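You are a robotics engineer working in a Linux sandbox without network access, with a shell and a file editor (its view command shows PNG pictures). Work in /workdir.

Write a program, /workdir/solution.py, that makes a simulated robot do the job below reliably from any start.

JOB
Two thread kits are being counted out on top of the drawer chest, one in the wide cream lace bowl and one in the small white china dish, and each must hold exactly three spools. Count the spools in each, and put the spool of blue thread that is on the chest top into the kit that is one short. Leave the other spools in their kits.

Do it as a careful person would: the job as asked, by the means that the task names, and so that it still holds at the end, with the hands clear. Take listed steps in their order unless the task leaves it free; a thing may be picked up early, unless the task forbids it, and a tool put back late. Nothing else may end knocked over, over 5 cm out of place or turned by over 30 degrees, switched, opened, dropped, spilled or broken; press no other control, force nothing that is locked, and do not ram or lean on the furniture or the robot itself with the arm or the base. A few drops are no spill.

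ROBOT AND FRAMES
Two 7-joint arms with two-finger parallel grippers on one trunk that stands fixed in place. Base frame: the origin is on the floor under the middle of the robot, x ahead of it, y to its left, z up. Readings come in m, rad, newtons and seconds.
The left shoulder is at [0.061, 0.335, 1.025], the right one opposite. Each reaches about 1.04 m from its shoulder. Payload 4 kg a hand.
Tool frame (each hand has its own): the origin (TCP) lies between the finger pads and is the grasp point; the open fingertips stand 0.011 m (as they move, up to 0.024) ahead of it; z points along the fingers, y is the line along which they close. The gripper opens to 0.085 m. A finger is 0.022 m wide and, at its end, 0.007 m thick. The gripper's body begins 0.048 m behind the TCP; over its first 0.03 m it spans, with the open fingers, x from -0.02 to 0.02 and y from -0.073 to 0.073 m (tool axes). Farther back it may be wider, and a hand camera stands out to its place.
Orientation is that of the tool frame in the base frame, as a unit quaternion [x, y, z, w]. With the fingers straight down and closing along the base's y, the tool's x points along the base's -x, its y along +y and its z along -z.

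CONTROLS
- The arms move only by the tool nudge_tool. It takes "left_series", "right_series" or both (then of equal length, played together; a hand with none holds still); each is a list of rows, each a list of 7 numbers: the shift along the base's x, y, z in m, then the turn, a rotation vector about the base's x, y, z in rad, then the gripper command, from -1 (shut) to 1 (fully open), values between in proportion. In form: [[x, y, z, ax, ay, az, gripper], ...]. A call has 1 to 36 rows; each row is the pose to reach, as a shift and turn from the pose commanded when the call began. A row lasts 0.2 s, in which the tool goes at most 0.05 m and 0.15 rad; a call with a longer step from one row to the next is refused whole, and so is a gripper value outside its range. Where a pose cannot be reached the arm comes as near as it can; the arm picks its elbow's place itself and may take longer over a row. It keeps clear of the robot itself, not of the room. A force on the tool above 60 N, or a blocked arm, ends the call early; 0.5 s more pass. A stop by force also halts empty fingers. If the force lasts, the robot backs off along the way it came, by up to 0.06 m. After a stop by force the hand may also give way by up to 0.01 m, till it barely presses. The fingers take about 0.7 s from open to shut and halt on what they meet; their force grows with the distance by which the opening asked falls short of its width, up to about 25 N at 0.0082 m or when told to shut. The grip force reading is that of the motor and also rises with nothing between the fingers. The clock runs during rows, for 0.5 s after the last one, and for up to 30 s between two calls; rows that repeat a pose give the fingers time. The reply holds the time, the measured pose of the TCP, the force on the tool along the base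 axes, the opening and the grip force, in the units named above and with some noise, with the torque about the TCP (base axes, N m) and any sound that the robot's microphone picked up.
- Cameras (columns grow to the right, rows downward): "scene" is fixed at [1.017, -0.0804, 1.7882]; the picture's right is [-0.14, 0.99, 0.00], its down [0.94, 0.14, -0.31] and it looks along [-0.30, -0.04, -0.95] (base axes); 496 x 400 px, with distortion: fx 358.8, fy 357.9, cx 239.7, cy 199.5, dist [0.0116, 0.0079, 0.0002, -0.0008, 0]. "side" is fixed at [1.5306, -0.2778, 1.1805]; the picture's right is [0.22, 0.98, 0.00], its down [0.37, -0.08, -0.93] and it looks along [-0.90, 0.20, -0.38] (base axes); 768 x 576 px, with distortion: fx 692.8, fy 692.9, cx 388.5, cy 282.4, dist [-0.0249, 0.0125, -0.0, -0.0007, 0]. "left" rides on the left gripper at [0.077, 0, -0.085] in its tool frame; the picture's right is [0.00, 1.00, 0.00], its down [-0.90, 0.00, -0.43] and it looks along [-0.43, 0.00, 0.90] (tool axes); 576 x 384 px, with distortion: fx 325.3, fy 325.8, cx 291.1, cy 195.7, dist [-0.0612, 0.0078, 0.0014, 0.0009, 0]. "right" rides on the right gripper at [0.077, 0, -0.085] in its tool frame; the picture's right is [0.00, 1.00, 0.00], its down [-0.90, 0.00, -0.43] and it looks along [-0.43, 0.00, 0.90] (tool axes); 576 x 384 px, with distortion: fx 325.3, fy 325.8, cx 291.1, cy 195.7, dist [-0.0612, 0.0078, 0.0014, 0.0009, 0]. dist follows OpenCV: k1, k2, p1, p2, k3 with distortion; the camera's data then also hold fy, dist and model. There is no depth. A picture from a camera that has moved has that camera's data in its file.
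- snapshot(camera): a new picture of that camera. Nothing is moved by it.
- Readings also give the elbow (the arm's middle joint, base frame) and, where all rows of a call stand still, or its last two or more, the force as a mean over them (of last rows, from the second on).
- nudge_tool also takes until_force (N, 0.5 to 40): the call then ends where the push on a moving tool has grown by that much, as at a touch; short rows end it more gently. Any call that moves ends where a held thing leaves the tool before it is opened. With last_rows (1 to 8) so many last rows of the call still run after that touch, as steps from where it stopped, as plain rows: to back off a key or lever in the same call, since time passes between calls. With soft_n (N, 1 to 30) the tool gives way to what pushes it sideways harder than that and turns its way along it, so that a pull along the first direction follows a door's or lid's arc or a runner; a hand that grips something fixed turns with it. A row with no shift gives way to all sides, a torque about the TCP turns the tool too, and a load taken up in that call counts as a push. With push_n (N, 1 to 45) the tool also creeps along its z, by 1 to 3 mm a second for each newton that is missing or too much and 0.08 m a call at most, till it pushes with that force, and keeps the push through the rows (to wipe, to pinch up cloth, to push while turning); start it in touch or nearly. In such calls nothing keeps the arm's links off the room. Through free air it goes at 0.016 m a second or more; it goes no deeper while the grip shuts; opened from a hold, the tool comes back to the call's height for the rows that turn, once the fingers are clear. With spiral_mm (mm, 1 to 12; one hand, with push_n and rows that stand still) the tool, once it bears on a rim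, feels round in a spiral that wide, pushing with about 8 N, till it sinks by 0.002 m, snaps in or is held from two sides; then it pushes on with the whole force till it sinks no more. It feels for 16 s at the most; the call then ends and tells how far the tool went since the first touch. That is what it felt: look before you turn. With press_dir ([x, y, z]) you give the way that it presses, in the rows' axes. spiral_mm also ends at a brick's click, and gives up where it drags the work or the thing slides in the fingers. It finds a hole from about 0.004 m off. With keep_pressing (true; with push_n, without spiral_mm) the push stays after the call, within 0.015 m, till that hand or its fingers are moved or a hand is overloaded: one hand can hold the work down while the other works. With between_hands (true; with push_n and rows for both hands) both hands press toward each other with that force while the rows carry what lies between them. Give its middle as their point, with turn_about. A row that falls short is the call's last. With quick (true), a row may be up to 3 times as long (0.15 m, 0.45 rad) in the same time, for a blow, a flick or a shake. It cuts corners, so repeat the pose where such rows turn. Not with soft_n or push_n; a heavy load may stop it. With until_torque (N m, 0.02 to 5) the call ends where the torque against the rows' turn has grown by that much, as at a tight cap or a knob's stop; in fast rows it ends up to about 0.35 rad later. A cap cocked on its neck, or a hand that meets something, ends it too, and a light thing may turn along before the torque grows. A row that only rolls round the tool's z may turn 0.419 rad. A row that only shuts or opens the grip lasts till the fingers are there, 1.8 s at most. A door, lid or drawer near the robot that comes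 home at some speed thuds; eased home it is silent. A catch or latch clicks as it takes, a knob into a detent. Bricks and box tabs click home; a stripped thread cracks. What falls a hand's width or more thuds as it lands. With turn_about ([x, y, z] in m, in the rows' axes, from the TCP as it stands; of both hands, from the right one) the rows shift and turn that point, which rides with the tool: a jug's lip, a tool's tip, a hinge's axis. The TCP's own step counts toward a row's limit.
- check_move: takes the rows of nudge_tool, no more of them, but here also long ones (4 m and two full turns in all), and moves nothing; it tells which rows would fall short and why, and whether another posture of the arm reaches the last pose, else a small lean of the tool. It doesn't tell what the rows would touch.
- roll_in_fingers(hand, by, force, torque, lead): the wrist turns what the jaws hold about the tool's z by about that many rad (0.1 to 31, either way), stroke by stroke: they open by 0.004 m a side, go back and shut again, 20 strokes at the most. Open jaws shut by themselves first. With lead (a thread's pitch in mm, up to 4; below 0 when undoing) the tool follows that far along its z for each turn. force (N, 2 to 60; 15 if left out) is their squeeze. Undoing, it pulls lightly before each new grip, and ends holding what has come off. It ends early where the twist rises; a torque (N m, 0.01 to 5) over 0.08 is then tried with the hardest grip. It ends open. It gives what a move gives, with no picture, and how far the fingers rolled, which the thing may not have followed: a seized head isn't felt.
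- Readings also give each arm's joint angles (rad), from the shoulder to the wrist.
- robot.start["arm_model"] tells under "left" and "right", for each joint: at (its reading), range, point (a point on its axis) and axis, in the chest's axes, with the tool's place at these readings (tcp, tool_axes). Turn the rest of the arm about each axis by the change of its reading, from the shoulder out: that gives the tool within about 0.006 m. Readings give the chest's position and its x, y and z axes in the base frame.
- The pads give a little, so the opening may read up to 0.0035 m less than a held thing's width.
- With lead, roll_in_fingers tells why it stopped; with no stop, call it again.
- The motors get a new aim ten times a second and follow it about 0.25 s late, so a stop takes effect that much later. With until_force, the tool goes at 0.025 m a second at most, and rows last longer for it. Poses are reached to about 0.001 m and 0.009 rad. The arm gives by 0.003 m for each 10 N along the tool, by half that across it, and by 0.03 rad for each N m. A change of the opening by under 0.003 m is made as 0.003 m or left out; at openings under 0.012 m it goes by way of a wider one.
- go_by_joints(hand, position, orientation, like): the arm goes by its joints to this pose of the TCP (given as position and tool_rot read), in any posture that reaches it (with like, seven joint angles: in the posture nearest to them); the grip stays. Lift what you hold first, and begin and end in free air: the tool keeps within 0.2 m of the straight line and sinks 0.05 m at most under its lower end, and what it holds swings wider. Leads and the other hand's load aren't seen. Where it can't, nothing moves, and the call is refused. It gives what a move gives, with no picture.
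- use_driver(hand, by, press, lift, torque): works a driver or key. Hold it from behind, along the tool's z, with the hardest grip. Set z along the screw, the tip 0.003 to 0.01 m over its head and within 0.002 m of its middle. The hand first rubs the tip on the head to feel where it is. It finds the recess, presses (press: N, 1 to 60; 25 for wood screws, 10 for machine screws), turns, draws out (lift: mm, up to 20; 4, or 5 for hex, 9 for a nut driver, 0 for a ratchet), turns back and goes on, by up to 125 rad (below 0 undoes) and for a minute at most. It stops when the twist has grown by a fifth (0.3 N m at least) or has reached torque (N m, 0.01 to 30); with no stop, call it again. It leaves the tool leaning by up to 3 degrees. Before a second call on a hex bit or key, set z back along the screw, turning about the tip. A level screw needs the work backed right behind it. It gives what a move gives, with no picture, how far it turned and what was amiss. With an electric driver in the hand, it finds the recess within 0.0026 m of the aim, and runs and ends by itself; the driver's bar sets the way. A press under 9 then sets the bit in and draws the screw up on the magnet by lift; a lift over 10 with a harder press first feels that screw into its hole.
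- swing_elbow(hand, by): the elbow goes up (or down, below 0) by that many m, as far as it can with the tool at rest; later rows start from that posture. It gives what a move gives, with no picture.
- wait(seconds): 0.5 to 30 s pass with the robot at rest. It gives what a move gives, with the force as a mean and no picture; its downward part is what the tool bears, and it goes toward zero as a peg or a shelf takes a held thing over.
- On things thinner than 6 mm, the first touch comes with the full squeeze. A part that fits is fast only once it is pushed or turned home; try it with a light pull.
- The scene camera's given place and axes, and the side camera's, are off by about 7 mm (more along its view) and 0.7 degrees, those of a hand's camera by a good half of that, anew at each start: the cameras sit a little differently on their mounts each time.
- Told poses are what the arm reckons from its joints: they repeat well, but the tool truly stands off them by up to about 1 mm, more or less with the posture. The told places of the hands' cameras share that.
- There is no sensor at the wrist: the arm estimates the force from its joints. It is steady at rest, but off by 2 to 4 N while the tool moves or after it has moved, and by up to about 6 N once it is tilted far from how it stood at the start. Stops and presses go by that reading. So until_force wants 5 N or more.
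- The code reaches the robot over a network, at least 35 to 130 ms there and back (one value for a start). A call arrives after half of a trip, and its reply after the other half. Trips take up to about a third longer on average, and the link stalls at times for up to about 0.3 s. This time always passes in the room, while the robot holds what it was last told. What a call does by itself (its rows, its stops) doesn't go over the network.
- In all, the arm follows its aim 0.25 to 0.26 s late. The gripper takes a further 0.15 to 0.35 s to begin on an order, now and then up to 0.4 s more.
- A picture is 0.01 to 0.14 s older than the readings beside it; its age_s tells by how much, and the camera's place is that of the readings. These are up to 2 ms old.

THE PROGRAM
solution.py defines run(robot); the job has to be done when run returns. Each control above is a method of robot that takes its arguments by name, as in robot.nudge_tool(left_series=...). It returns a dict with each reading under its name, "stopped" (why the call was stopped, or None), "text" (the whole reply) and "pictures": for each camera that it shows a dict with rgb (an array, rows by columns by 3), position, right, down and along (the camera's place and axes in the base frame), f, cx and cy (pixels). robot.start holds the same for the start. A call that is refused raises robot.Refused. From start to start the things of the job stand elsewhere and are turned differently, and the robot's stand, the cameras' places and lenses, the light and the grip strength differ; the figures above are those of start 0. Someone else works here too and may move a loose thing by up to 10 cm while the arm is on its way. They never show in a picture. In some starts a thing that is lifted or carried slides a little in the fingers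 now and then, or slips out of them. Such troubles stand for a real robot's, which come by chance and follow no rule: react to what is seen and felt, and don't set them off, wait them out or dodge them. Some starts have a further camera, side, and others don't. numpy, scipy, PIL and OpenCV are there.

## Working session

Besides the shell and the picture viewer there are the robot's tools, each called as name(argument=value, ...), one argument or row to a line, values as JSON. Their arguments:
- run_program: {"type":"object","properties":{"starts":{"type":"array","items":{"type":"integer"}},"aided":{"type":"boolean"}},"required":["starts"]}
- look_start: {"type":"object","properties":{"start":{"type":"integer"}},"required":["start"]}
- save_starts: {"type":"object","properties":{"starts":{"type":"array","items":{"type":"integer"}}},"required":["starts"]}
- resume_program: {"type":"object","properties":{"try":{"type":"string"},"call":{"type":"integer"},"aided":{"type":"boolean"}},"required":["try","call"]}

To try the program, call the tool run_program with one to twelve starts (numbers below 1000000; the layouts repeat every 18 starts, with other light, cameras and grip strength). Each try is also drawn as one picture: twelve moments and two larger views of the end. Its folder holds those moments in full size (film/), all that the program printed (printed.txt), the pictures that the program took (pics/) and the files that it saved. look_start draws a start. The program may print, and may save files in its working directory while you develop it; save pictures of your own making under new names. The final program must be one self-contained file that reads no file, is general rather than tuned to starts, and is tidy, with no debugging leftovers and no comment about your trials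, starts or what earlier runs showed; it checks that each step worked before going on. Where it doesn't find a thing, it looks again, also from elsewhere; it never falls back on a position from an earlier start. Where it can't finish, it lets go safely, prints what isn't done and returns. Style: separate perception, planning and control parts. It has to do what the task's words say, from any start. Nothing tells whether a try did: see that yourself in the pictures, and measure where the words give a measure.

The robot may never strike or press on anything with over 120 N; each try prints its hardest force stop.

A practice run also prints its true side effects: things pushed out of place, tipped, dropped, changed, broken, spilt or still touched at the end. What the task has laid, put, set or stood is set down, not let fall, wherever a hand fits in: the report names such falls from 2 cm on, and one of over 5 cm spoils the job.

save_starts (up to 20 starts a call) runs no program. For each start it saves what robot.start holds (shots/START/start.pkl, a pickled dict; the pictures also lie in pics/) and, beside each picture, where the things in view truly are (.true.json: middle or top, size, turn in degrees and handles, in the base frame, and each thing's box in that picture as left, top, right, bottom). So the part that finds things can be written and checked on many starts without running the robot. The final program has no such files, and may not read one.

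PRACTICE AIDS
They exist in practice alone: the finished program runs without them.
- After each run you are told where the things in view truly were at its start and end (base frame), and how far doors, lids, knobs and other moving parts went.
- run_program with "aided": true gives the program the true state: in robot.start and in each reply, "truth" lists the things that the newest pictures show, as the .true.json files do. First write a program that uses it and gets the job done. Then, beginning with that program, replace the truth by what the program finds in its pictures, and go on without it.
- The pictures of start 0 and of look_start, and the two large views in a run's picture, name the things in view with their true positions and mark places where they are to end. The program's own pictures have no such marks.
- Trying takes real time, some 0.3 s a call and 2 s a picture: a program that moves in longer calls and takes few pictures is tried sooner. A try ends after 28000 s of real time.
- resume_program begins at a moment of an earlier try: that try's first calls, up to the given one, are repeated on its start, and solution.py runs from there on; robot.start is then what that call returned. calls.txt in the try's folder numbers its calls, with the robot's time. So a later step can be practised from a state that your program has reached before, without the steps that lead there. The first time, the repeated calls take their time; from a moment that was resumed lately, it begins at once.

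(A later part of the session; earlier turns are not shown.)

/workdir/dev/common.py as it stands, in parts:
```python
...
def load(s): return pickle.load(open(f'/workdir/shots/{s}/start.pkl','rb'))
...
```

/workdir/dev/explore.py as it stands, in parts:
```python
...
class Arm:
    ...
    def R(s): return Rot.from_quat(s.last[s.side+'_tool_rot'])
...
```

```bash
cd /workdir && cat dev/part2.py && cat dev/harness.py && cat dev/build.sh && cat dev/common.py
```

```text
# --------------------------------------------------------------------------------- planning

WRIST_REACH = (0.30, 0.718)             # comfortable distances from shoulder to wrist
HEADING_RANGE = np.radians(125)         # either way from the line shoulder - hand
UPRIGHT_TILTS = np.radians([50, 55, 60, 45])
APPROACH = 0.08                         # length of the straight way in and out, along the fingers
RELEASE_GAP = 0.006                     # between each finger and a spool that is let go
AMPLE = 0.014                           # clearance beyond which more is no better
CARRY_CLEARANCE = 0.009
WIDE_LOOK, CLOSE_LOOK = 0.44, 0.27      # distances of the hand camera from what it looks at


class Mishap(Exception):
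    """A step went wrong; look again and go on from what is seen."""


class GiveUp(Exception):
    """The job cannot be finished."""


def hand_pose(position, heading, tilt):
    return np.array([*position, heading, tilt], float)


def tool_axes(pose):
    """Rotation matrices, with the tool's x, y and z as columns, of one pose or many."""
    pose = np.asarray(pose)
    ahead, tilt = direction(pose[..., 3]), pose[..., 4:5]
    x = ahead * np.cos(tilt) + UP * np.sin(tilt)
    z = ahead * np.sin(tilt) - UP * np.cos(tilt)
    return np.stack([x, np.cross(z, x), z], -1)


def shifted(pose, offset):
    return hand_pose(pose[:3] + offset, *pose[3:])


def backed_off(pose, distance=APPROACH):
    return shifted(pose, -distance * tool_axes(pose)[:, 2])


def hand_spheres(opening):
    """The hand as spheres [x, y, z, radius] in the tool frame."""
    def link_length_along(width):
        return np.sqrt(FINGER_LINK ** 2 - (width / 2 - 0.005) ** 2)

    tip = OPEN_FINGERTIP + link_length_along(opening) - link_length_along(FULL_OPENING)
    pad, inner = FINGER_THICKNESS / 2, opening / 2
    corner = FINGER_HALF_WIDTH - pad
    finger = [[x, inner + pad, tip - pad - back, pad + 0.001] for x in (-corner, 0, corner) for back in (0, 0.008)]
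    finger += [[x, inner + 0.006, tip - back, 0.008] for x in (-0.004, 0.004) for back in (0.018, 0.030)]
    finger += [[0, inner + 0.014, tip - 0.046, 0.016], [0, 0.028 + 0.6 * inner, -0.060, 0.022], [0, 0.02, -0.066, 0.024]]
    body = [[0, 0, z, 0.046] for z in (-0.11, -0.15, -0.19, -0.23)]
    cameras = [[CAMERA_IN_TOOL[0], y, CAMERA_IN_TOOL[2] - 0.012, 0.028] for y in (-0.008, 0.008)]
    cameras += [[0.062, y, -0.155, 0.024] for y in (-0.025, 0.025)]
    return np.vstack([finger, np.multiply(finger, [1, -1, 1, 1]), body, cameras])


@dataclass
class Hold:
    """How a spool sits in the fingers, in the tool frame."""
    centre: np.ndarray
    axis: np.ndarray            # toward the end that is to be on top

    @property
    def by_its_ends(self):
        return abs(self.axis[1]) > 0.5

    @property
    def width(self):
        return SPOOL_LENGTH if self.by_its_ends else 2 * SPOOL_RADIUS

    @property
    def standing_tilt(self):
        """The hand's tilt at which the spool is upright."""
        return float(np.arctan2(self.axis[0], -self.axis[2]))

    def hand_for(self, centre, heading, tilt):
        """The hand pose that brings the spool's centre to a point."""
        pose = hand_pose(centre, heading, tilt)
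        return shifted(pose, -tool_axes(pose) @ self.centre)

    def spool_centre(self, pose):
        return pose[:3] + tool_axes(pose) @ self.centre

    def spheres(self):
        """The rims of the held spool as small spheres."""
        across = np.cross(self.axis, [1, 0, 0] if self.by_its_ends else [0, 1, 0])
        angles = np.arange(12)[:, None] * np.pi / 6
        rim = (SPOOL_RADIUS - 0.002) * (np.cos(angles) * across + np.sin(angles) * np.cross(self.axis, across))
        points = np.vstack([self.centre + rim + end * (SPOOL_LENGTH / 2 - 0.002) * self.axis for end in (-1, 0, 1)])
        return np.c_[points, np.full(len(points), 0.002)]


def side_hold(standing_tilt, depth):
    """Across the thread, a little above the spool's middle, `depth` ahead of the TCP."""
    axis = np.array([np.sin(standing_tilt), 0, -np.cos(standing_tilt)])
    return Hold(np.array([0, 0, depth]) - 0.007 * axis, axis)


def upright_hold(tilt):
    return side_hold(tilt, 0.012)


@dataclass
class Grasp:
    pose: np.ndarray
    hold: Hold
    opening: float


def choose_short_kit(kits):
    """The kit that lacks one spool, if the other is complete."""
    short = [kit for kit in kits if len(kit.spools) == FULL_KIT - 1]
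    full = [kit for kit in kits if len(kit.spools) == FULL_KIT]
    return short[0] if len(short) == 1 and len(full) == len(kits) - 1 else None


class Planner:
    """Chooses hand poses that are in reach and clear of what is known of the chest top."""

    def __init__(self, shoulder, top):
        self.shoulder = shoulder
        self.top = top

    def _obstacles(self, vessels=True):
        points = [np.zeros((1, 3))]
        for kit in self.top.kits.values():
            if vessels:
                radii = np.append(np.arange(0, kit.vessel.radius, 0.004), kit.vessel.radius)
                points.append(rings(self.top.level(kit.foot), radii, 150, kit.vessel.height_at(radii)))
            for spool in kit.spools:
                heights = np.linspace(-0.5, 0.5, 19) * SPOOL_LENGTH
                points.append(rings(spool.centre, SPOOL_RADIUS, 32, heights))
                points.append(rings(spool.centre, np.arange(0, SPOOL_RADIUS, 0.004), 16, SPOOL_LENGTH / 2))
        return cKDTree(np.vstack([part.reshape(-1, 3) for part in points]))

    def _clearance(self, poses, spheres, obstacles):
        """For each pose, the least gaps from the spheres to the obstacles and to the chest top."""
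        poses = np.atleast_2d(poses)
        centres = poses[:, None, :3] + spheres[:, :3] @ tool_axes(poses).transpose(0, 2, 1)
        gaps = obstacles.query(centres, distance_upper_bound=0.07)[0] - spheres[:, 3]
        return np.minimum(gaps.min(1), AMPLE), (centres[..., 2] - spheres[:, 3]).min(1) - self.top.height

    def _wrist_distance(self, poses):
        poses = np.atleast_2d(poses)
        return np.linalg.norm(poses[:, :3] - WRIST_TO_TCP * tool_axes(poses)[..., 2] - self.shoulder, axis=-1)

    def in_reach(self, poses):
        poses = np.atleast_2d(poses)
        distance = self._wrist_distance(poses)
        outward = np.arctan2(poses[:, 1] - self.shoulder[1], poses[:, 0] - self.shoulder[0])
        return bool(np.all((distance > WRIST_REACH[0]) & (distance < WRIST_REACH[1])
                           & (np.abs(poses[:, 3] - outward) < HEADING_RANGE)))

    def _headings(self, target, spread, step=10):
        """Headings at a target, from the line of the shoulder outward; the arm's own side first."""
        inward = -np.sign(self.shoulder[1])
        turns = sorted(np.arange(-spread, spread + 1, step), key=lambda turn: abs(turn - 1))
        return bearing(self.shoulder, target) + inward * np.radians(turns)

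    def standby(self):
        return hand_pose([self.shoulder[0] + 0.48, self.shoulder[1], self.top.height + 0.30], 0.0, np.radians(25))

    def look(self, target, distance):
        """A pose from which the hand camera sees a place above the fingers."""
        target = self.top.level(target, SPOOL_LENGTH / 2)
        sight = CAMERA_PITCH - 0.1
        to_target = CAMERA_IN_TOOL + distance * np.array([-np.sin(sight), 0, np.cos(sight)])
        for tilt in np.radians([45, 35, 55, 25, 65]):
            for heading in self._headings(target, 80):
                pose = hand_pose(target, heading, tilt)
                pose = shifted(pose, -tool_axes(pose) @ to_target)
                if self.in_reach(pose):
                    return pose
        return None

    def _way_clearance(self, pose, opening, obstacles):
        """The least gaps of the open hand on its straight way to or from a pose."""
        way = np.linspace(pose, backed_off(pose), 5)
        return [float(gaps.min()) for gaps in self._clearance(way, hand_spheres(opening), obstacles)]

    def _best_grasp(self, candidates):
        """Of (pose, hold) pairs in order of liking, the first with the most room."""
        obstacles = self._obstacles()
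        best, best_room = None, 0.002
        for pose, hold in candidates:
            if self.in_reach([pose, backed_off(pose)]):
                for opening in (hold.width + 0.03, hold.width + 0.014):
                    room, above_top = self._way_clearance(pose, opening, obstacles)
                    if above_top > 0.001 and room > best_room + 0.001:
                        best, best_room = Grasp(pose, hold, opening), room
        return best

    def upright_grasp(self, spool, tilt, liked_heading):
        hold = upright_hold(tilt)
        headings = sorted(self._headings(spool.centre, 100), key=lambda heading: abs(heading - liked_heading))
        return self._best_grasp((hold.hand_for(spool.centre, heading, tilt), hold) for heading in headings)

    def lying_grasp(self, spool):
        """Across the thread, so that the spool can be stood up; else by its ends, to be laid better."""
        outward = bearing(self.shoulder, spool.centre)

        def headings(line):
            return sorted(outward + wrap(line - outward + np.array([0, np.pi])), key=lambda h: abs(h - outward))

        across = [(side_hold(tilt - np.sign(tilt) * np.pi / 2, 0.019), heading, tilt)
                  for tilt in np.radians([45, 55, -30, -25]) for heading in headings(spool.lying_along)]
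        by_ends = [(Hold(np.array([0, 0, 0.016]), np.array([0, 1.0, 0])), heading, tilt)
                   for tilt in np.radians([30, 45, 55]) for heading in headings(spool.lying_along + np.pi / 2)]
        for ways in (across, by_ends):
            grasp = self._best_grasp((hold.hand_for(spool.centre, heading, tilt), hold) for hold, heading, tilt in ways)
            if grasp:
                return grasp
        return None

    def place_in(self, kit, holds):
        """The hand pose that stands a spool on a kit's floor with the most room, or None."""
        vessel = kit.vessel
        middle = self.top.level(kit.foot, vessel.floor_height + SPOOL_LENGTH / 2)
        spots = grid(middle, vessel.floor_radius, 0.003).reshape(-1, 3)
        spots = [spot for spot in spots if level_distance(spot, middle) <= vessel.floor_radius - SPOOL_RADIUS - 0.004]

        def gap(spot):
            return min([level_distance(spot, other.centre) - 2 * SPOOL_RADIUS for other in kit.spools], default=AMPLE)

        obstacles = self._obstacles()
        best, best_score = None, 0.0
        for spot in sorted(spots, key=gap, reverse=True)[:16]:
            for hold in holds:
                for heading in self._headings(spot, 60, 5):
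                    pose = hold.hand_for(spot, heading, hold.standing_tilt)
                    if self.in_reach([pose, backed_off(pose), shifted(pose, 0.06 * UP)]):
                        room = min(gap(spot), self._way_clearance(pose, hold.width + 2 * RELEASE_GAP, obstacles)[0])
                        score = room + 0.005 - 0.05 * level_distance(spot, middle)
                        if score > best_score + 0.0002:
                            best, best_score = pose, score
        return best

    def place_on_top(self, point, hold, start):
        """Hand poses that set a held spool on the bare chest top, the least turn first.

        A spool held by its ends is laid so that it points away from the shoulder.
        """
        if hold.by_its_ends:
            centre, tilt = self.top.level(point, SPOOL_RADIUS), np.radians(20)
            headings = bearing(self.shoulder, point) + np.radians([90, -90])
        else:
            centre, tilt = self.top.level(point, SPOOL_LENGTH / 2), hold.standing_tilt
            headings = self._headings(point, 120)
        obstacles = self._obstacles()
        poses = [hold.hand_for(centre, heading, tilt) for heading in sorted(headings, key=lambda h: abs(h - start[3]))]
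        return [pose for pose in poses if self.in_reach([pose, backed_off(pose)])
                and min(self._way_clearance(pose, hold.width + 2 * RELEASE_GAP, obstacles)) > 0.002]

    def carry(self, start, goal, hold):
        """The lowest level way on which hand and spool clear everything from `start` to above `goal`."""
        obstacles = self._obstacles()
        spheres = np.vstack([hand_spheres(hold.width), hold.spheres()])
        first, last = hold.spool_centre(start), hold.spool_centre(goal)
        shares = np.linspace(0, 1, 25)
        for height in self.top.height + np.arange(SPOOL_LENGTH / 2 + 0.04, 0.16, 0.002):
            way = []
            for share in shares:
                centre, angles = first + share * (last - first), start[3:] + share * (goal[3:] - start[3:])
                way.append(hold.hand_for([centre[0], centre[1], height], *angles))
            rooms, above_top = self._clearance(way, spheres, obstacles)
            if min(rooms.min(), above_top.min()) >= CARRY_CLEARANCE:
                return way
        return None


# ---------------------------------------------------------------------------------- control

MAX_ROWS = 36
FREE_SPEED, CARRY_SPEED, CLOSE_SPEED = 0.045, 0.028, 0.018      # metres a row, at the most
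TURN_PER_METRE = 3.0                                            # radians that count as a metre
ELBOW_UP = [0.0, 0.4, 0.0, 1.8, 0.0, 0.4, 0.0]                  # joints mid-range, camera on top
TOUCH_FORCE = 5.0


class Arm:
    """One arm, moved through hand poses."""

    def __init__(self, robot, side):
        self.robot, self.side = robot, side
        self.reply = robot.start
        self.shoulder = self._shoulder(robot.start)
        self.opening_asked = FULL_OPENING
        self.pose = self.measured_pose()
        self.mount_error = np.zeros(3)

    def _shoulder(self, start):
        in_chest = start["arm_model"][self.side]["point"][1]
        return np.array(start["chest position"]) + np.array(in_chest) @ np.array(start["chest axes"])

    def reading(self, name):
        return self.reply[f"{self.side}_{name}"]

    def measured_pose(self):
        x, y, z = Rotation.from_quat(self.reading("tool_rot")).as_matrix().T
        return hand_pose(self.reading("position"), np.arctan2(-y[0], y[1]), np.arctan2(x[2], -z[2]))

    def picture(self, camera=None):
        camera = camera or self.side
        return self.robot.snapshot(camera=camera)["pictures"][camera]

    def view(self):
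        return View(self.picture(), self.mount_error)

    def _rows(self, poses):
        turns = Rotation.from_matrix(tool_axes(poses) @ tool_axes(self.pose).T).as_rotvec()
        grip = np.full(len(poses), 2 * self.opening_asked / FULL_OPENING - 1)
        return {f"{self.side}_series": np.c_[poses[:, :3] - self.pose[:3], turns, grip].tolist()}

    def _arrived(self, pose):
        """Take `pose` as the commanded one if the hand is there, else the measured one."""
        measured = self.measured_pose()
        measured[3] = pose[3] + wrap(measured[3] - pose[3])
        error = np.abs(measured - pose)
        there = not self.reply["stopped"] and error[:3].max() < 0.004 and error[3:].max() < 0.03
< truncated lines 324-478 >
...aise GiveUp("the two kits were not found, so nothing was moved")
            self.top.note_kits(view, self.work_area(), 0.5)

    def calibrate(self, pictures):
        start, side = self.robot.start, self.arm.side
        self.arm.mount_error = measure_mount_error([start["pictures"][side], *pictures], start[f"{side}_position"],
                                                   Rotation.from_quat(start[f"{side}_tool_rot"]))

    def inspect_kits(self, distance, offset=(0, 0, 0), calibrate=False):
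        """Look closely at each kit. Returns the kits as seen."""
        pictures = {}
        for kit in self.top.kits.values():
            pose = self.planner.look(kit.foot + offset, distance)
            if pose is None:
                raise GiveUp(f"the {kit.vessel.name} is out of reach")
            self.travel(pose)
            pictures[kit.vessel] = self.arm.picture()
        if calibrate:
            self.calibrate(list(pictures.values()))
        seen = [self.top.read_kit(View(picture, self.arm.mount_error), self.top.kits[vessel])
                for vessel, picture in pictures.items()]
        return [kit for kit in seen if kit]

    def count_kits(self):
        """Count the spools in both kits. Returns the vessel of the kit that is one short."""
        for distance, offset in ((CLOSE_LOOK, 0.0), (CLOSE_LOOK + 0.05, 0.04), (WIDE_LOOK, -0.04)):
            kits = self.inspect_kits(distance, [0, offset, 0], calibrate=True)
            self.top.kits.update({kit.vessel: kit for kit in kits})
            print("Counted " + ", ".join(f"{len(kit.spools)} in the {kit.vessel.name}" for kit in kits) + ".")
            short = choose_short_kit(kits) if len(kits) == len(FINDERS) else None
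            if short:
                return short.vessel
        raise GiveUp("no single kit is one spool short, so nothing was moved")

    def blue_spool_near(self, point):
        """Look at a place from high above; a spool on its side is then measured from closer."""
        view = self.look_at(point, WIDE_LOOK)
        spool = view and self.top.blue_spool(view, point, 0.16)
        if spool and not spool.upright:
            view = self.look_at(spool.centre, CLOSE_LOOK)
            spool = view and self.top.blue_spool(view, spool.centre, 0.10)
        return spool

    def places_to_search(self):
        kits = np.mean([kit.foot for kit in self.top.kits.values()], axis=0)
        if self.last_seen is None:
            yield from self.top.loose_spool_hints(View(self.robot.start["pictures"]["scene"]), kits, 0.5)[:2]
        else:
            yield self.last_seen
        middle = (kits + self.work_area()) / 2 if self.last_seen is None else self.last_seen
        for view in self.wide_views(middle):
            yield from self.top.loose_spool_hints(view, middle, 0.45)[:2]

    def find_blue_spool(self):
        for place in self.places_to_search():
            spool = self.blue_spool_near(place)
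            if spool:
                self.last_seen = spool.centre
                return spool
        raise GiveUp("the blue spool is nowhere to be seen on the chest top")

    # -- handling the spool

    def take(self, spool, plan):
        """Grasp a spool; `plan` gives the grasp for it each time that it has been seen anew."""
        arm = self.arm
        grasp = plan(spool)
        for looks in range(5):
            if grasp is None:
                raise GiveUp("there is no safe way to grasp the blue spool")
            arm.opening_asked = min(grasp.opening, FULL_OPENING)
            if looks:
                arm.follow([backed_off(grasp.pose)], CARRY_SPEED)
            else:
                self.travel(backed_off(grasp.pose))
            seen = self.top.blue_spool(arm.view(), spool.centre, 0.12)
            if seen is None or seen.upright != spool.upright:
                raise Mishap("The blue spool is not where it was")
            moved = level_distance(seen.centre, spool.centre)
            spool, self.last_seen = seen, seen.centre
            if moved < 0.01:
                break
            grasp = plan(spool)
        else:
            raise Mishap("The blue spool does not stay in one place")

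        heading = grasp.pose[3]
        if not spool.upright:
            square = spool.lying_along + (np.pi / 2 if grasp.hold.by_its_ends else 0)
            heading += wrap(2 * (square - heading)) / 2
        pose = grasp.hold.hand_for(spool.centre, heading, grasp.pose[4])
        guard = {} if spool.upright else {"until_force": 2 * TOUCH_FORCE}
        if not arm.follow([backed_off(pose), pose], CLOSE_SPEED, **guard):
            if np.linalg.norm(arm.pose[:3] - pose[:3]) > 0.006:
                raise Mishap("The fingers did not get round the spool")
            arm.follow([backed_off(arm.pose, 0.003)])
        if spool.upright:
            self.centre_on(spool, grasp.hold)

        arm.set_opening(0.0)
        if not arm.holds(grasp.hold.width):
            raise Mishap("The fingers did not close on the spool")
        self.hold = grasp.hold
        if spool.upright and not self.top.kit_at(spool.centre) and self.free_place is None:
            self.free_place = spool.centre

    def centre_on(self, spool, hold):
        """With the fingers round the spool, see that it is still there and centre them on it."""
        arm = self.arm
        seen = [other for other in self.top.upright_spools(arm.view(), spool.centre, 0.015)
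                if level_distance(other.centre, spool.centre) < 0.012]
        if not seen:
            raise Mishap("The blue spool is not between the fingers")
        pose = hold.hand_for(seen[0].centre, *arm.pose[3:])
        if np.linalg.norm(pose[:3] - arm.pose[:3]) > 0.0015:
            arm.follow([pose], CLOSE_SPEED)

    def carry(self, waypoints, speed=CARRY_SPEED):
        arrived = self.arm.follow(waypoints, speed)
        self.last_seen = self.hold.spool_centre(self.arm.pose)
        if not self.arm.holds(self.hold.width) or "left the" in (self.arm.reply["stopped"] or ""):
            self.hold = None
            raise Mishap("The spool slipped out of the fingers")
        if not arrived:
            raise Mishap("The hand was held up while carrying the spool")

    def check_hold(self, view):
        """Follow the upright spool's sliding and turning in the fingers by its upper end."""
        hold, pose = self.hold, self.arm.measured_pose()
        axes = tool_axes(pose)
        expected = hold.centre + SPOOL_LENGTH / 2 * hold.axis
        end, quality = measure_spool_end(view, pose[:3] + axes @ expected, 0.012)
        if quality < 0.35:
            raise Mishap("The spool no longer sits upright in the fingers")
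        slide = axes.T @ (end - pose[:3]) - expected
        self.hold = Hold(hold.centre + slide * [1, 0, 1], hold.axis)

    def set_down(self, pose):
        """Lower the held spool until it rests, let it go and draw the hand back."""
        arm = self.arm
        self.carry([shifted(pose, 0.008 * UP)], CLOSE_SPEED)
        if not arm.lower_until_touch(pose[2]):
            print("No touch was felt where the spool should rest.")
        self.last_seen = self.hold.spool_centre(arm.pose)
        self.release()

    def release(self):
        arm = self.arm
        arm.set_opening(arm.reading("opening") + 2 * RELEASE_GAP)
        self.hold = None
        arm.follow([backed_off(arm.pose)], CLOSE_SPEED)

    def put_into(self, vessel, spool):
        """Take the upright spool and stand it in a kit, watching both on the way."""
        goal = self.planner.place_in(self.top.kits[vessel], [upright_hold(tilt) for tilt in UPRIGHT_TILTS])
        if goal is None:
            raise GiveUp(f"there is no place in the {vessel.name} that the hand can get to")
        self.take(spool, lambda seen: self.planner.upright_grasp(seen, goal[4], goal[3]))

        standoffs = [np.inf, vessel.radius + 0.015, 0.05]
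        for _ in range(8):
            way = self.planner.carry(self.arm.pose, goal, self.hold)
            if way is None:
                raise Mishap("There is no clear way to the kit")
            if not standoffs:
                self.carry(way)
                self.check_hold(self.arm.view())
                centre = self.top.level(self.hold.spool_centre(goal), vessel.floor_height + SPOOL_LENGTH / 2)
                self.set_down(self.hold.hand_for(centre, *goal[3:]))
                return
            standoff = standoffs.pop(0)
            self.carry([way[0]] + [pose for pose in way if level_distance(pose, goal) >= standoff])
            view = self.arm.view()
            self.check_hold(view)
            if np.isfinite(standoff):
                if not self.kit_stayed(view, vessel):
                    standoffs.insert(0, standoff)
                goal = self.planner.place_in(self.top.kits[vessel], [self.hold])
                if goal is None:
                    raise Mishap(f"The {vessel.name} cannot be reached with this grasp")
        raise Mishap(f"The {vessel.name} does not stay in one place")

    def kit_stayed(self, view, vessel):
        """Bring a kit up to date from a view on the way to it. Returns whether it is where it was."""
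        known = self.top.kits[vessel]
        seen = self.top.read_kit(view, known)
        if seen is None:
            raise Mishap(f"The {vessel.name} is not where it was")
        shift = seen.foot - known.foot
        held = self.hold.spool_centre(self.arm.pose)
        seen.spools = [spool for spool in seen.spools if level_distance(spool.centre, held) > 2 * SPOOL_RADIUS - 0.005]
        if len(seen.spools) != len(known.spools):
            seen.spools = [Spool(spool.centre + shift * [1, 1, 0]) for spool in known.spools]
        self.top.kits[vessel] = seen
        return level_distance(seen.foot, known.foot) < 0.015

    def stand_up(self, spool, vessel):
        """Take the lying spool to bare chest top and stand it there, or lay it better for that.

        Returns False if it is better left lying in its kit.
        """
        if self.top.kits[vessel].contains(spool.centre):
            return False
        self.take(spool, self.planner.lying_grasp)
        self.put_on_top(spool.centre if self.free_place is None else self.free_place)
        return True

    def put_on_top(self, point):
        for goal in self.planner.place_on_top(point, self.hold, self.arm.pose):
            way = self.planner.carry(self.arm.pose, goal, self.hold)
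            if way and self.arm.can_follow(way + [goal]):
                self.carry(way)
                self.set_down(goal)
                return
        raise Mishap("There is no way to set the spool down on the chest top")

    def let_go(self):
        """Set down what is held and take the hand up and away."""
        arm = self.arm
        if self.hold is not None and self.free_place is not None and arm.holds(self.hold.width):
            try:
                self.put_on_top(self.free_place)
            except Mishap as mishap:
                print(f"{mishap}.")
        if self.hold is not None and arm.holds(self.hold.width):
            arm.lower_until_touch(self.top.height + SPOOL_RADIUS)
            self.last_seen = self.hold.spool_centre(arm.pose)
            self.release()
        self.hold = None
        if arm.opening_asked == 0.0 and arm.reading("opening") > 0.005:
            self.release()
        arm.follow([backed_off(arm.pose, 0.06)], CLOSE_SPEED)

    def confirm(self, vessel, spool):
        """Count both kits once more."""
        wanted = {other: FULL_KIT - (other is vessel and not spool.upright) for other in self.top.kits}
        for distance, offset in ((CLOSE_LOOK, 0.0), (CLOSE_LOOK + 0.05, 0.04)):
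            counts = {kit.vessel: len(kit.spools) for kit in self.inspect_kits(distance, [0, offset, 0])}
            if counts == wanted:
                print(f"Done: the blue spool {'stands' if spool.upright else 'lies'} in the {vessel.name}, "
                      f"and each kit holds {FULL_KIT} spools.")
                return
        raise GiveUp(f"the blue spool is in the {vessel.name}, but the upright spools count "
                     + ", ".join(f"{count} in the {other.name}" for other, count in counts.items()))


def run(robot):
    job = Job(robot)
    try:
        job.run()
    except (GiveUp, Mishap, robot.Refused) as trouble:
        print(f"Not done: {trouble}.")
        if job.arm is not None:
            job.let_go()
    if job.arm is not None:
        job.withdraw()


# ---- development only
import pickle as _pickle, time as _time
_run = run
class _Spy:
    def __init__(s, robot):
        s._r = robot; s.start = robot.start; s.Refused = robot.Refused; s.log = []; s.last = robot.start
    def __getattr__(s, name):
        f = getattr(s._r, name)
        def call(**kw):
            if name == 'nudge_tool' and INJECT: kw = INJECT(s, kw)
            r = f(**kw)
            if 'right_position' in r: s.last = r
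            import traceback
            where = '>'.join(x.name for x in traceback.extract_stack()[:-1] if x.name not in ('run','<module>','call'))[-90:]
            s.log.append(dict(name=name, kw=kw, where=where, r={k: v for k, v in r.items() if k != 'arm_model'}, tcp=s.last['right_position'], rot=s.last['right_tool_rot']))
            return r
        return call
INJECT = None
def run(robot):
    spy = _Spy(robot)
    try: _run(spy)
    finally: _pickle.dump(spy.log, open('log.pkl', 'wb'))
cd /workdir; cat dev/part1.py dev/part2.py > dev/sol.py; cp dev/sol.py solution.py; for f in "$@"; do cat dev/$f.py >> solution.py; done; python3 -m py_compile solution.py
import pickle, cv2, numpy as np, json, glob
def load(s): return pickle.load(open(f'/workdir/shots/{s}/start.pkl','rb'))
def truth(s):
    seen={}
    for f in glob.glob(f'/workdir/shots/{s}/pics/*.true.json'):
        for t in json.load(open(f))['things']:
            seen[(t['name'],tuple(t['centre']))]=t
    return list(seen.values())
def proj(p,P):
    P=np.atleast_2d(P)-p['position']
    x=P@p['right'];y=P@p['down'];z=P@p['along']
    x=x/z;y=y/z
    k1,k2,p1,p2,k3=p.get('dist',[0]*5)
    r2=x*x+y*y
    k=1+k1*r2+k2*r2**2+k3*r2**3
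    xd=x*k+2*p1*x*y+p2*(r2+2*x*x); yd=y*k+p1*(r2+2*y*y)+2*p2*x*y
    return np.c_[p['f']*xd+p['cx'],p.get('fy',p['f'])*yd+p['cy']]
def ortho(p,x0,x1,y0,y1,z,res):
    xs=np.arange(x0,x1,res);ys=np.arange(y0,y1,res)
    X,Y=np.meshgrid(xs,ys,indexing='ij')
    uv=proj(p,np.c_[X.ravel(),Y.ravel(),np.full(X.size,z)]).astype(np.float32)
    return cv2.remap(p['rgb'],uv[:,0].reshape(X.shape),uv[:,1].reshape(X.shape),cv2.INTER_CUBIC)
def true_tops(s):
    T=truth(s); b=np.array([t for t in T if t['name']=='lace bowl'][0]['centre']); b[2]=0
    blue=min([t['centre'] for t in T if t['name']=='thread spool'])
    rel=[(-0.003,0.033,0.817),(0.036,-0.005,0.817),(-0.138,-0.180,0.823),(-0.128,-0.149,0.823),(-0.105,-0.171,0.822)]
    return b+[0,0,0.76], np.array([np.array(blue)+[0,0,0.027]]+[b+r for r in rel])
```

```bash
cd /workdir && sed -n 318,485p dev/part2.py
```

```text
    def _arrived(self, pose):
        """Take `pose` as the commanded one if the hand is there, else the measured one."""
        measured = self.measured_pose()
        measured[3] = pose[3] + wrap(measured[3] - pose[3])
        error = np.abs(measured - pose)
        there = not self.reply["stopped"] and error[:3].max() < 0.004 and error[3:].max() < 0.03
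        self.pose = pose.copy() if there else measured
        return there

    def _steps(self, waypoints, speed):
        """Poses one row apart along the waypoints, easing in and out."""
        way = np.vstack([self.pose, *waypoints])
        legs = np.diff(way, axis=0)
        lengths = np.maximum(np.linalg.norm(legs[:, :3], axis=1), np.linalg.norm(legs[:, 3:], axis=1) / TURN_PER_METRE)
        along = np.concatenate([[0], np.cumsum(lengths + 1e-9)])
        count = int(np.ceil(along[-1] / speed)) + 3
        pace = np.minimum(np.minimum(np.arange(1, count + 1), np.arange(count, 0, -1)), 4)
        marks = np.append(np.cumsum(pace) / pace.sum(), 1.0) * along[-1]
        return np.stack([np.interp(marks, along, column) for column in way.T], -1)

    def can_follow(self, waypoints):
        steps = self._steps(waypoints, 2 * FREE_SPEED)
        steps = steps[np.linspace(0, len(steps) - 1, min(len(steps), MAX_ROWS)).astype(int)]
        return "every row is in reach" in self.robot.check_move(**self._rows(steps))["text"]

    def follow(self, waypoints, speed=FREE_SPEED, **stops):
        """Move through the waypoints. Returns whether the hand got to the last one unhindered."""
        steps = self._steps(waypoints, speed)
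        while len(steps):
            turned = np.abs(steps[:MAX_ROWS, 3:] - self.pose[3:]).sum(-1)
            count = int(np.argmax(np.append(turned, np.inf) > 2.8))
            self.reply = self.robot.nudge_tool(**self._rows(steps[:count]), **stops)
            if not self._arrived(steps[count - 1]):
                return False
            steps = steps[count:]
        return True

    def go_by_joints(self, pose):
        """Go through free air to a pose, into the posture with the elbow up."""
        try:
            self.reply = self.robot.go_by_joints(hand=self.side, position=pose[:3].tolist(), like=ELBOW_UP,
                                                 orientation=Rotation.from_matrix(tool_axes(pose)).as_quat().tolist())
        except self.robot.Refused:
            return False
        return self._arrived(pose)

    def set_opening(self, opening):
        self.opening_asked = min(opening, FULL_OPENING)
        self.reply = self.robot.nudge_tool(**self._rows(self.pose[None]))

    def holds(self, width):
        return abs(self.reading("opening") - width) < 0.005

    def lower_until_touch(self, expected_height):
        """Go straight down until something bears the load. Returns whether that was felt."""
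        lowest = expected_height - 0.008
        last_stop = np.inf
        for _ in range(4):
            down = shifted(self.pose, (lowest - self.pose[2]) * UP)
            if self.follow([down], 0.002, until_force=TOUCH_FORCE):
                return False
            if self.pose[2] < expected_height + 0.003 or last_stop - self.pose[2] < 0.0025:
                return True
            last_stop = self.pose[2]
        return True


class Job:
    """The steps of the job, each checked before the next."""

    ATTEMPTS = 10

    def __init__(self, robot):
        self.robot = robot
        self.arms = [Arm(robot, side) for side in ("left", "right")]
        self.top = ChestTop()
        self.arm = self.planner = None
        self.hold = None            # how the spool sits in the hand, while it is held
        self.last_seen = None       # where the blue spool was last known to be
        self.free_place = None      # bare chest top on which it has stood

    def run(self):
        self.get_ready()
        self.locate_kits()
        short = self.count_kits()
        for _ in range(self.ATTEMPTS):
            try:
                spool = self.find_blue_spool()
                if spool.upright and self.top.kits[short].contains(spool.centre):
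                    break
                if spool.upright:
                    self.put_into(short, spool)
                elif not self.stand_up(spool, short):
                    break
            except Mishap as mishap:
                print(f"{mishap}; looking again.")
                self.let_go()
        else:
            raise GiveUp(f"the blue spool is not standing in the {short.name}")
        self.confirm(short, spool)

    # -- getting about

    def get_ready(self):
        """Take the arm that is nearer to the kits, and swing the other one out of its way."""
        self.top.note_kits(View(self.robot.start["pictures"]["scene"]), self.work_area(), 0.5)
        middle = np.mean([kit.foot for kit in self.top.kits.values()] or [self.work_area()], axis=0)
        self.arm, idle = sorted(self.arms, key=lambda arm: level_distance(arm.shoulder, middle))
        self.planner = Planner(self.arm.shoulder, self.top)
        parked = hand_pose(idle.shoulder + [0.36, 0, 0.14], idle.pose[3] - bearing(idle.shoulder, idle.pose), 0.0)
        idle.follow([shifted(idle.pose, 0.05 * UP), parked])
        if not self.arm.go_by_joints(self.planner.standby()):
            raise GiveUp("the arm cannot take up its working posture")

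    def work_area(self):
        return np.mean([arm.shoulder for arm in self.arms], axis=0) + [0.65, 0, 0]

    def travel(self, pose):
        """Go with the empty hand to a pose, over the spools' tops."""
        arm, safe = self.arm, self.top.height + SPOOL_LENGTH + 0.06
        raised = [shifted(end, max(0.0, safe - end[2]) * UP) for end in (arm.pose, pose)]
        if arm.follow([*raised, pose]):
            return
        if arm.reply["stopped"]:
            raise Mishap("The hand met something on its way")
        self.withdraw()
        if not (arm.go_by_joints(shifted(pose, max(0.0, safe + 0.1 - pose[2]) * UP)) and arm.follow([pose])):
            raise Mishap("The hand did not get where it should")

    def withdraw(self):
        arm, standby = self.arm, self.planner.standby()
        if not arm.follow([shifted(arm.pose, max(0.0, self.top.height + 0.16 - arm.pose[2]) * UP), standby]):
            arm.go_by_joints(standby)

    def look_at(self, point, distance):
        """A view of a place by the hand camera, or None if it is out of reach."""
        pose = self.planner.look(point, distance)
        if pose is None:
            return None
        self.travel(pose)
        return self.arm.view()

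    def wide_views(self, middle):
        """Ever more views of the chest top: by the fixed cameras, then by the hand from above."""
        self.withdraw()
        for camera in ("scene", "side"):
            if camera in self.robot.start["pictures"]:
                yield View(self.arm.picture(camera))
        for dx, dy in ((0, 0), (0, -0.2), (0.2, -0.2), (0.2, 0), (-0.15, 0), (-0.15, -0.2)):
            view = self.look_at(middle + [dx, -np.sign(self.arm.shoulder[1]) * dy, 0], WIDE_LOOK)
            if view:
                yield view

    # -- finding and counting

    def locate_kits(self):
        views = self.wide_views(self.work_area())
        while len(self.top.kits) < len(FINDERS):
            view = next(views, None)
            if view is None:
                raise GiveUp("the two kits were not found, so nothing was moved")
            self.top.note_kits(view, self.work_area(), 0.5)

    def calibrate(self, pictures):
        start, side = self.robot.start, self.arm.side
        self.arm.mount_error = measure_mount_error([start["pictures"][side], *pictures], start[f"{side}_position"],
                                                   Rotation.from_quat(start[f"{side}_tool_rot"]))
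```

run_program(
  starts=[0,9],
  aided=true,
)

```text
start 0: the program ran to its end; ended at 21 s after 5 calls; force stops 0; side effects: none; picture: runs/005_start0/film.png
truly, at the start (base frame, m): thread spool middle [0.645, -0.104, 0.787], turned 122.0 degrees; lace bowl middle [0.934, -0.042, 0.778], turned -33.0 degrees; large lace snowflake middle [0.515, 0.078, 0.763], turned -33.0 degrees; small lace snowflake middle [0.615, 0.044, 0.763], turned -40.0 degrees; tumbler ruler middle [0.73, 0.237, 0.859], turned -17.0 degrees; wrought easel middle [0.737, 0.249, 0.887], turned -17.0 degrees; quilted placemat middle [0.709, 0.182, 0.761], its own corners [[0.457, 0.14, 0.762], [0.825, -0.028, 0.762], [0.966, 0.235, 0.762], [0.59, 0.392, 0.762]], 100% lying open; christmas stocking middle [0.75, -0.043, 0.762], its own corners [[0.596, 0.128, 0.763], [0.776, -0.237, 0.762], [0.838, 0.126, 0.763], [0.685, 0.153, 0.764]], 100% lying open; thread spool middle [0.796, -0.222, 0.796], turned -44.0 degrees; top chest drawer middle [0.698, 0.034, 0.684], slid to 0.0 (shut 0.0, open 0.344); thread spool middle [0.806, -0.191, 0.796], turned -45.0 degrees; bead dish middle [0.81, -0.208, 0.779], turned -45.0 degrees
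truly, at the end (base frame, m): thread spool middle [0.645, -0.104, 0.787], turned 122.0 degrees; lace bowl middle [0.934, -0.042, 0.778], turned -33.0 degrees; thread spool middle [0.796, -0.222, 0.796], turned -44.0 degrees; thread spool middle [0.806, -0.191, 0.796], turned -45.0 degrees; thread spool middle [0.829, -0.213, 0.795], turned -45.0 degrees; bead dish middle [0.81, -0.208, 0.779], turned -45.0 degrees; wrought easel middle [0.737, 0.249, 0.887], turned -17.0 degrees
truly, parts that move: top chest drawer slides from 0 (shut) to 344 (open) mm: 0 at the start, 0 to 0 on the way, 0 at the end
Not done: the arm cannot take up its working posture.

start 9: the program ran to its end; ended at 30 s after 6 calls; force stops 0; side effects: none; picture: runs/005_start9/film.png
truly, at the start (base frame, m): thread spool middle [0.614, -0.145, 0.787], turned 142.0 degrees; lace bowl middle [0.97, -0.148, 0.778], turned -33.0 degrees; large lace snowflake middle [0.551, -0.028, 0.763], turned -33.0 degrees; thread spool middle [0.831, -0.328, 0.796], turned -44.0 degrees; thread spool middle [0.841, -0.297, 0.796], turned -46.0 degrees; tumbler ruler middle [0.765, 0.13, 0.859], turned -17.0 degrees; wrought easel middle [0.773, 0.143, 0.887], turned -17.0 degrees; small lace snowflake middle [0.651, -0.062, 0.763], turned -40.0 degrees; bead dish middle [0.845, -0.314, 0.779], turned -45.0 degrees; thread spool middle [0.864, -0.319, 0.795], turned -45.0 degrees; christmas stocking middle [0.786, -0.149, 0.762], its own corners [[0.632, 0.022, 0.763], [0.811, -0.343, 0.762], [0.873, 0.02, 0.763], [0.72, 0.047, 0.764]], 100% lying open; quilted placemat middle [0.745, 0.076, 0.761], its own corners [[0.493, 0.034, 0.762], [0.861, -0.134, 0.762], [1.001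, 0.129, 0.762], [0.625, 0.286, 0.762]], 100% lying open
truly, at the end (base frame, m): thread spool middle [0.614, -0.145, 0.787], turned 142.0 degrees; lace bowl middle [0.97, -0.148, 0.778], turned -33.0 degrees; thread spool middle [0.831, -0.328, 0.796], turned -44.0 degrees; thread spool middle [0.841, -0.297, 0.796], turned -46.0 degrees; bead dish middle [0.845, -0.314, 0.779], turned -45.0 degrees; small lace snowflake middle [0.651, -0.062, 0.763], turned -40.0 degrees; thread spool middle [0.864, -0.319, 0.795], turned -45.0 degrees; large lace snowflake middle [0.551, -0.028, 0.763], turned -33.0 degrees; christmas stocking middle [0.786, -0.149, 0.762], its own corners [[0.632, 0.022, 0.763], [0.811, -0.343, 0.762], [0.873, 0.02, 0.763], [0.72, 0.047, 0.764]], 100% lying open
Not done: the arm cannot take up its working posture.
```

```bash
cd /workdir && cat runs/005_start0/calls.txt | cut -c1-200; cat > dev/show.py <<'EOF'
import pickle, sys, numpy as np
np.set_printoptions(precision=3, suppress=True, linewidth=200)
L=pickle.load(open(sys.argv[1]+'/log.pkl','rb'))
for i,e in enumerate(L):
    r=e['r']
    extra=''
    if e['name']=='nudge_tool':
        k=[k for k in e['kw'] if k.endswith('series')][0]; extra=f"{k[0]} {len(e['kw'][k])}rows"
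    if 'right_position' in r:
        print(i,e['name'][:6],extra,f"t={r['t']:.1f}",np.array(r['right_position']),f"op={r['right_opening']:.4f} g={r['right_grasp_force']:.1f}",'F',np.round(r['right_contact_force'],1),(r['stopped'] or '')[:70],e['where'][-48:], np.round(r['right_joint angles'],1) if len(sys.argv)>2 else '')
    else: print(i,e['name'],e['kw'].get('camera',''),e['where'][-48:], r['text'][:80] if e['name']=='check_move' else '')
EOF
python3 dev/show.py runs/005_start0 j;python3 dev/show.py runs/005_start9 j
```

```text
1 4.5 s nudge_tool
2 12.2 s go_by_joints
3 14.3 s nudge_tool
4 19.4 s nudge_tool
5 21.3 s nudge_tool
0 nudge_ l 11rows t=4.5 [ 0.461 -0.287  1.047] op=0.0853 g=0.1 F [0.1 0.  0.4]  _run_module_as_main>_run_code>get_ready>follow [-0.7  0.6 -1.5  1.6  0.6  1.5  2.4]
1 go_by_  t=12.2 [ 0.537 -0.334  1.06 ] op=0.0853 g=0.1 F [ 1.4 -0.5 -0.1]  _module_as_main>_run_code>get_ready>go_by_joints [-0.   0.1 -0.   1.8  0.   0.8  0. ]
2 nudge_ r 8rows t=14.3 [ 0.562 -0.334  1.114] op=0.0853 g=0.1 F [1.5 0.2 0.6]  _run_module_as_main>_run_code>let_go>follow [-0.   0.1 -0.   1.6  0.   1.   0. ]
3 nudge_ r 22rows t=19.4 [ 0.541 -0.334  1.068] op=0.0853 g=0.1 F [-1.1 -0.2  0.2]  _run_module_as_main>_run_code>withdraw>follow [ 0.3  0.8  0.5  0.8 -0.1  2.  -2.5]
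4 nudge_ r 6rows t=21.3 [ 0.536 -0.333  1.06 ] op=0.0853 g=0.1 F [-0.6 -0.5  0.7]  _run_module_as_main>_run_code>withdraw>follow [ 0.1  0.8  0.2  0.8 -0.1  2.1 -3.1]
0 nudge_ l 10rows t=4.2 [ 0.52  -0.344  1.015] op=0.0853 g=0.0 F [-0.7 -0.1 -0.5]  _run_module_as_main>_run_code>get_ready>follow [ 0.7  0.6  1.2  1.5 -0.5  1.4 -2.6]
1 go_by_  t=12.5 [ 0.543 -0.334  1.06 ] op=0.0853 g=0.0 F [-1.9 -0.6 -0.6]  _module_as_main>_run_code>get_ready>go_by_joints [ 0.   0.1  0.1  1.8 -0.   0.8  0. ]
2 nudge_ r 8rows t=14.7 [ 0.569 -0.334  1.114] op=0.0853 g=0.1 F [-2.6 -0.5 -0.5]  _run_module_as_main>_run_code>let_go>follow [ 0.   0.2  0.1  1.6 -0.   1.   0. ]
3 nudge_ r 22rows t=19.8 [ 0.547 -0.334  1.068] op=0.0853 g=0.1 F [-0.5  0.7 -1.3]  _run_module_as_main>_run_code>withdraw>follow [-0.3  0.8 -0.5  0.7  0.1  2.1  2.6]
4 nudge_ r 6rows t=21.0 [ 0.547 -0.334  1.067] op=0.0853 g=0.0 F [-1.3  1.  -2.4]  _run_module_as_main>_run_code>withdraw>follow [-0.1  0.8 -0.1  0.7 -0.1  2.1  2.8]
5 go_by_  t=29.8 [ 0.544 -0.334  1.06 ] op=0.0853 g=0.0 F [-0.5 -1.8  1.1]  n_module_as_main>_run_code>withdraw>go_by_joints [ 0.   0.1  0.   1.8 -0.   0.8  0. ]
```

```bash
cd /workdir && python3 - <<'EOF'
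import pickle, numpy as np
from scipy.spatial.transform import Rotation as R
np.set_printoptions(precision=3, suppress=True, linewidth=200)
L=pickle.load(open('runs/005_start0/log.pkl','rb'))
print(L[1]['kw']); print(L[1]['r']['text']); 
for e in L: print(R.from_quat(e['rot']).as_matrix().T.ravel())
print(R.from_quat(L[1]['kw']['orientation']).as_matrix().T)
EOF
grep -n "def \|joint" dev/explore.py | head -40
```

```text
{'hand': 'right', 'position': [0.5368336, -0.33387744, 1.06], 'like': [0.0, 0.4, 0.0, 1.8, 0.0, 0.4, 0.0], 'orientation': [0.9762960071199334, 0.0, 0.21643961393810288, 0.0]}
t: 12.2
left_position: [0.4211, 0.3351, 1.1646]
left_tool_rot: [-0.27, 0.963, 0.0, 0.0]
left_contact_force: [1.5, 0.1, -0.6]
left_wrist_torque: [-0.21, 0.18, 0.13]
left_opening: 0.0853
left_grasp_force: 0.0
left_joint angles: [-0.293, 0.129, -0.328, 1.347, 0.042, 1.672, 2.567]
left_elbow: [0.109, 0.351, 1.442]
right_position: [0.537, -0.3342, 1.0603]
right_tool_rot: [0.976, -0.001, 0.216, 0.001]
right_contact_force: [1.4, -0.5, -0.1]
right_wrist_torque: [-0.01, 0.23, -0.33]
right_opening: 0.0853
right_grasp_force: 0.1
right_joint angles: [-0.035, 0.117, -0.024, 1.782, 0.0, 0.808, 0.01]
right_elbow: [0.1091, -0.3371, 1.4429]
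chest position: [0.0003, 0.0001, 1.0249]
chest axes: [[1.0, 0.0, 0.0], [0.0, 1.0, 0.0], [0.0, 0.0, 1.0]]
[-1.    -0.004 -0.002 -0.004  1.     0.002  0.002  0.002 -1.   ]
[ 0.907 -0.002  0.422 -0.002 -1.     0.002  0.422 -0.002 -0.907]
[ 0.907  0.     0.422 -0.    -1.     0.002  0.422 -0.002 -0.907]
[-0.817 -0.399  0.417 -0.439  0.899  0.    -0.375 -0.183 -0.909]
[-0.907 -0.003  0.422 -0.004  1.    -0.001 -0.422 -0.003 -0.907]
[[ 0.906  0.     0.423]
 [ 0.    -1.     0.   ]
 [ 0.423  0.    -0.906]]
4:def tool_rot(heading, tilt):
10:    def __init__(s,robot,side):
13:    def p(s): return np.array(s.last[s.side+'_position'])
15:    def R(s): return Rot.from_quat(s.last[s.side+'_tool_rot'])
16:    def rows(s,p,R,step=0.04,turn=0.12):
20:    def go(s,p,R=None,step=0.04,turn=0.12,**kw):
24:        if s.last['stopped'] or np.linalg.norm(s.p-p)>0.004: print('go',np.round(p,3),'err',np.round(s.p-p,4),round((R*s.R.inv()).magnitude(),4),s.last['stopped'],list(s.last['pictures']),s.last[s.side+'_joint angles'],s.last[s.side+'_contact_force'],s.last[s.side+'_opening'],s.last['t'])
25:    def jaws(s,opening):
30:def run(robot):
32:    def note(r,tag):
45:    def snap(tag,c='right',held=False):
55:    def cam_at(target,dist,heading,tilt,below=0.0):
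```

```bash
cd /workdir && sed -i 's/np.arctan2(-y\[0\], y\[1\])/np.arctan2(y[0], -y[1])/' dev/part2.py && sh dev/build.sh harness
```

```text
(no output)
```

run_program(
  starts=[0,9],
  aided=true,
)

```text
start 0: the program ran to its end; ended at 67 s after 33 calls; force stops 0; side effects: none; picture: runs/006_start0/film.png
truly, at the start (base frame, m): thread spool middle [0.645, -0.104, 0.787], turned 122.0 degrees; lace bowl middle [0.934, -0.042, 0.778], turned -33.0 degrees; large lace snowflake middle [0.515, 0.078, 0.763], turned -33.0 degrees; small lace snowflake middle [0.615, 0.044, 0.763], turned -40.0 degrees; tumbler ruler middle [0.73, 0.237, 0.859], turned -17.0 degrees; wrought easel middle [0.737, 0.249, 0.887], turned -17.0 degrees; quilted placemat middle [0.709, 0.182, 0.761], its own corners [[0.457, 0.14, 0.762], [0.825, -0.028, 0.762], [0.966, 0.235, 0.762], [0.59, 0.392, 0.762]], 100% lying open; christmas stocking middle [0.75, -0.043, 0.762], its own corners [[0.596, 0.128, 0.763], [0.776, -0.237, 0.762], [0.838, 0.126, 0.763], [0.685, 0.153, 0.764]], 100% lying open; thread spool middle [0.796, -0.222, 0.796], turned -44.0 degrees; top chest drawer middle [0.698, 0.034, 0.684], slid to 0.0 (shut 0.0, open 0.344); thread spool middle [0.806, -0.191, 0.796], turned -45.0 degrees; bead dish middle [0.81, -0.208, 0.779], turned -45.0 degrees
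truly, at the end (base frame, m): thread spool middle [0.915, -0.063, 0.789], turned 118.0 degrees; lace bowl middle [0.934, -0.042, 0.778], turned -33.0 degrees; thread spool middle [0.796, -0.222, 0.796], turned -44.0 degrees; thread spool middle [0.806, -0.191, 0.796], turned -45.0 degrees; thread spool middle [0.829, -0.213, 0.795], turned -45.0 degrees; bead dish middle [0.81, -0.208, 0.779], turned -45.0 degrees; wrought easel middle [0.737, 0.249, 0.887], turned -17.0 degrees
truly, parts that move: top chest drawer slides from 0 (shut) to 344 (open) mm: 0 at the start, 0 to 0 on the way, 0 at the end; second chest drawer slides from 0 (shut) to 344 (open) mm: 0 at the start, 0 to 0 on the way, 0 at the end; third chest drawer slides from 0 (shut) to 344 (open) mm: 0 at the start, 0 to 0 on the way, 0 at the end
Counted 2 in the lace bowl, 3 in the china dish.
No touch was felt where the spool should rest.
Done: the blue spool stands in the lace bowl, and each kit holds 3 spools.

start 9: the program ran to its end; ended at 67 s after 33 calls; force stops 0; side effects: none; picture: runs/006_start9/film.png
truly, at the start (base frame, m): thread spool middle [0.614, -0.145, 0.787], turned 142.0 degrees; lace bowl middle [0.97, -0.148, 0.778], turned -33.0 degrees; large lace snowflake middle [0.551, -0.028, 0.763], turned -33.0 degrees; thread spool middle [0.831, -0.328, 0.796], turned -44.0 degrees; thread spool middle [0.841, -0.297, 0.796], turned -46.0 degrees; tumbler ruler middle [0.765, 0.13, 0.859], turned -17.0 degrees; wrought easel middle [0.773, 0.143, 0.887], turned -17.0 degrees; small lace snowflake middle [0.651, -0.062, 0.763], turned -40.0 degrees; bead dish middle [0.845, -0.314, 0.779], turned -45.0 degrees; thread spool middle [0.864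, -0.319, 0.795], turned -45.0 degrees; christmas stocking middle [0.786, -0.149, 0.762], its own corners [[0.632, 0.022, 0.763], [0.811, -0.343, 0.762], [0.873, 0.02, 0.763], [0.72, 0.047, 0.764]], 100% lying open; quilted placemat middle [0.745, 0.076, 0.761], its own corners [[0.493, 0.034, 0.762], [0.861, -0.134, 0.762], [1.001, 0.129, 0.762], [0.625, 0.286, 0.762]], 100% lying open
truly, at the end (base frame, m): thread spool middle [0.95, -0.166, 0.789], turned 138.0 degrees; lace bowl middle [0.97, -0.148, 0.778], turned -33.0 degrees; thread spool middle [0.831, -0.328, 0.796], turned -44.0 degrees; thread spool middle [0.841, -0.297, 0.796], turned -46.0 degrees; bead dish middle [0.845, -0.314, 0.779], turned -45.0 degrees; small lace snowflake middle [0.651, -0.062, 0.763], turned -40.0 degrees; thread spool middle [0.864, -0.319, 0.795], turned -45.0 degrees; large lace snowflake middle [0.551, -0.028, 0.763], turned -33.0 degrees; christmas stocking middle [0.786, -0.149, 0.762], its own corners [[0.632, 0.022, 0.763], [0.811, -0.343, 0.762], [0.873, 0.02, 0.763], [0.72, 0.047, 0.764]], 100% lying open
truly, parts that move: top chest drawer slides from 0 (shut) to 344 (open) mm: 0 at the start, 0 to 0 on the way, 0 at the end; second chest drawer slides from 0 (shut) to 344 (open) mm: 0 at the start, 0 to 0 on the way, 0 at the end; third chest drawer slides from 0 (shut) to 344 (open) mm: 0 at the start, 0 to 0 on the way, 0 at the end
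Counted 2 in the lace bowl, 3 in the china dish.
No touch was felt where the spool should rest.
Done: the blue spool stands in the lace bowl, and each kit holds 3 spools.
```

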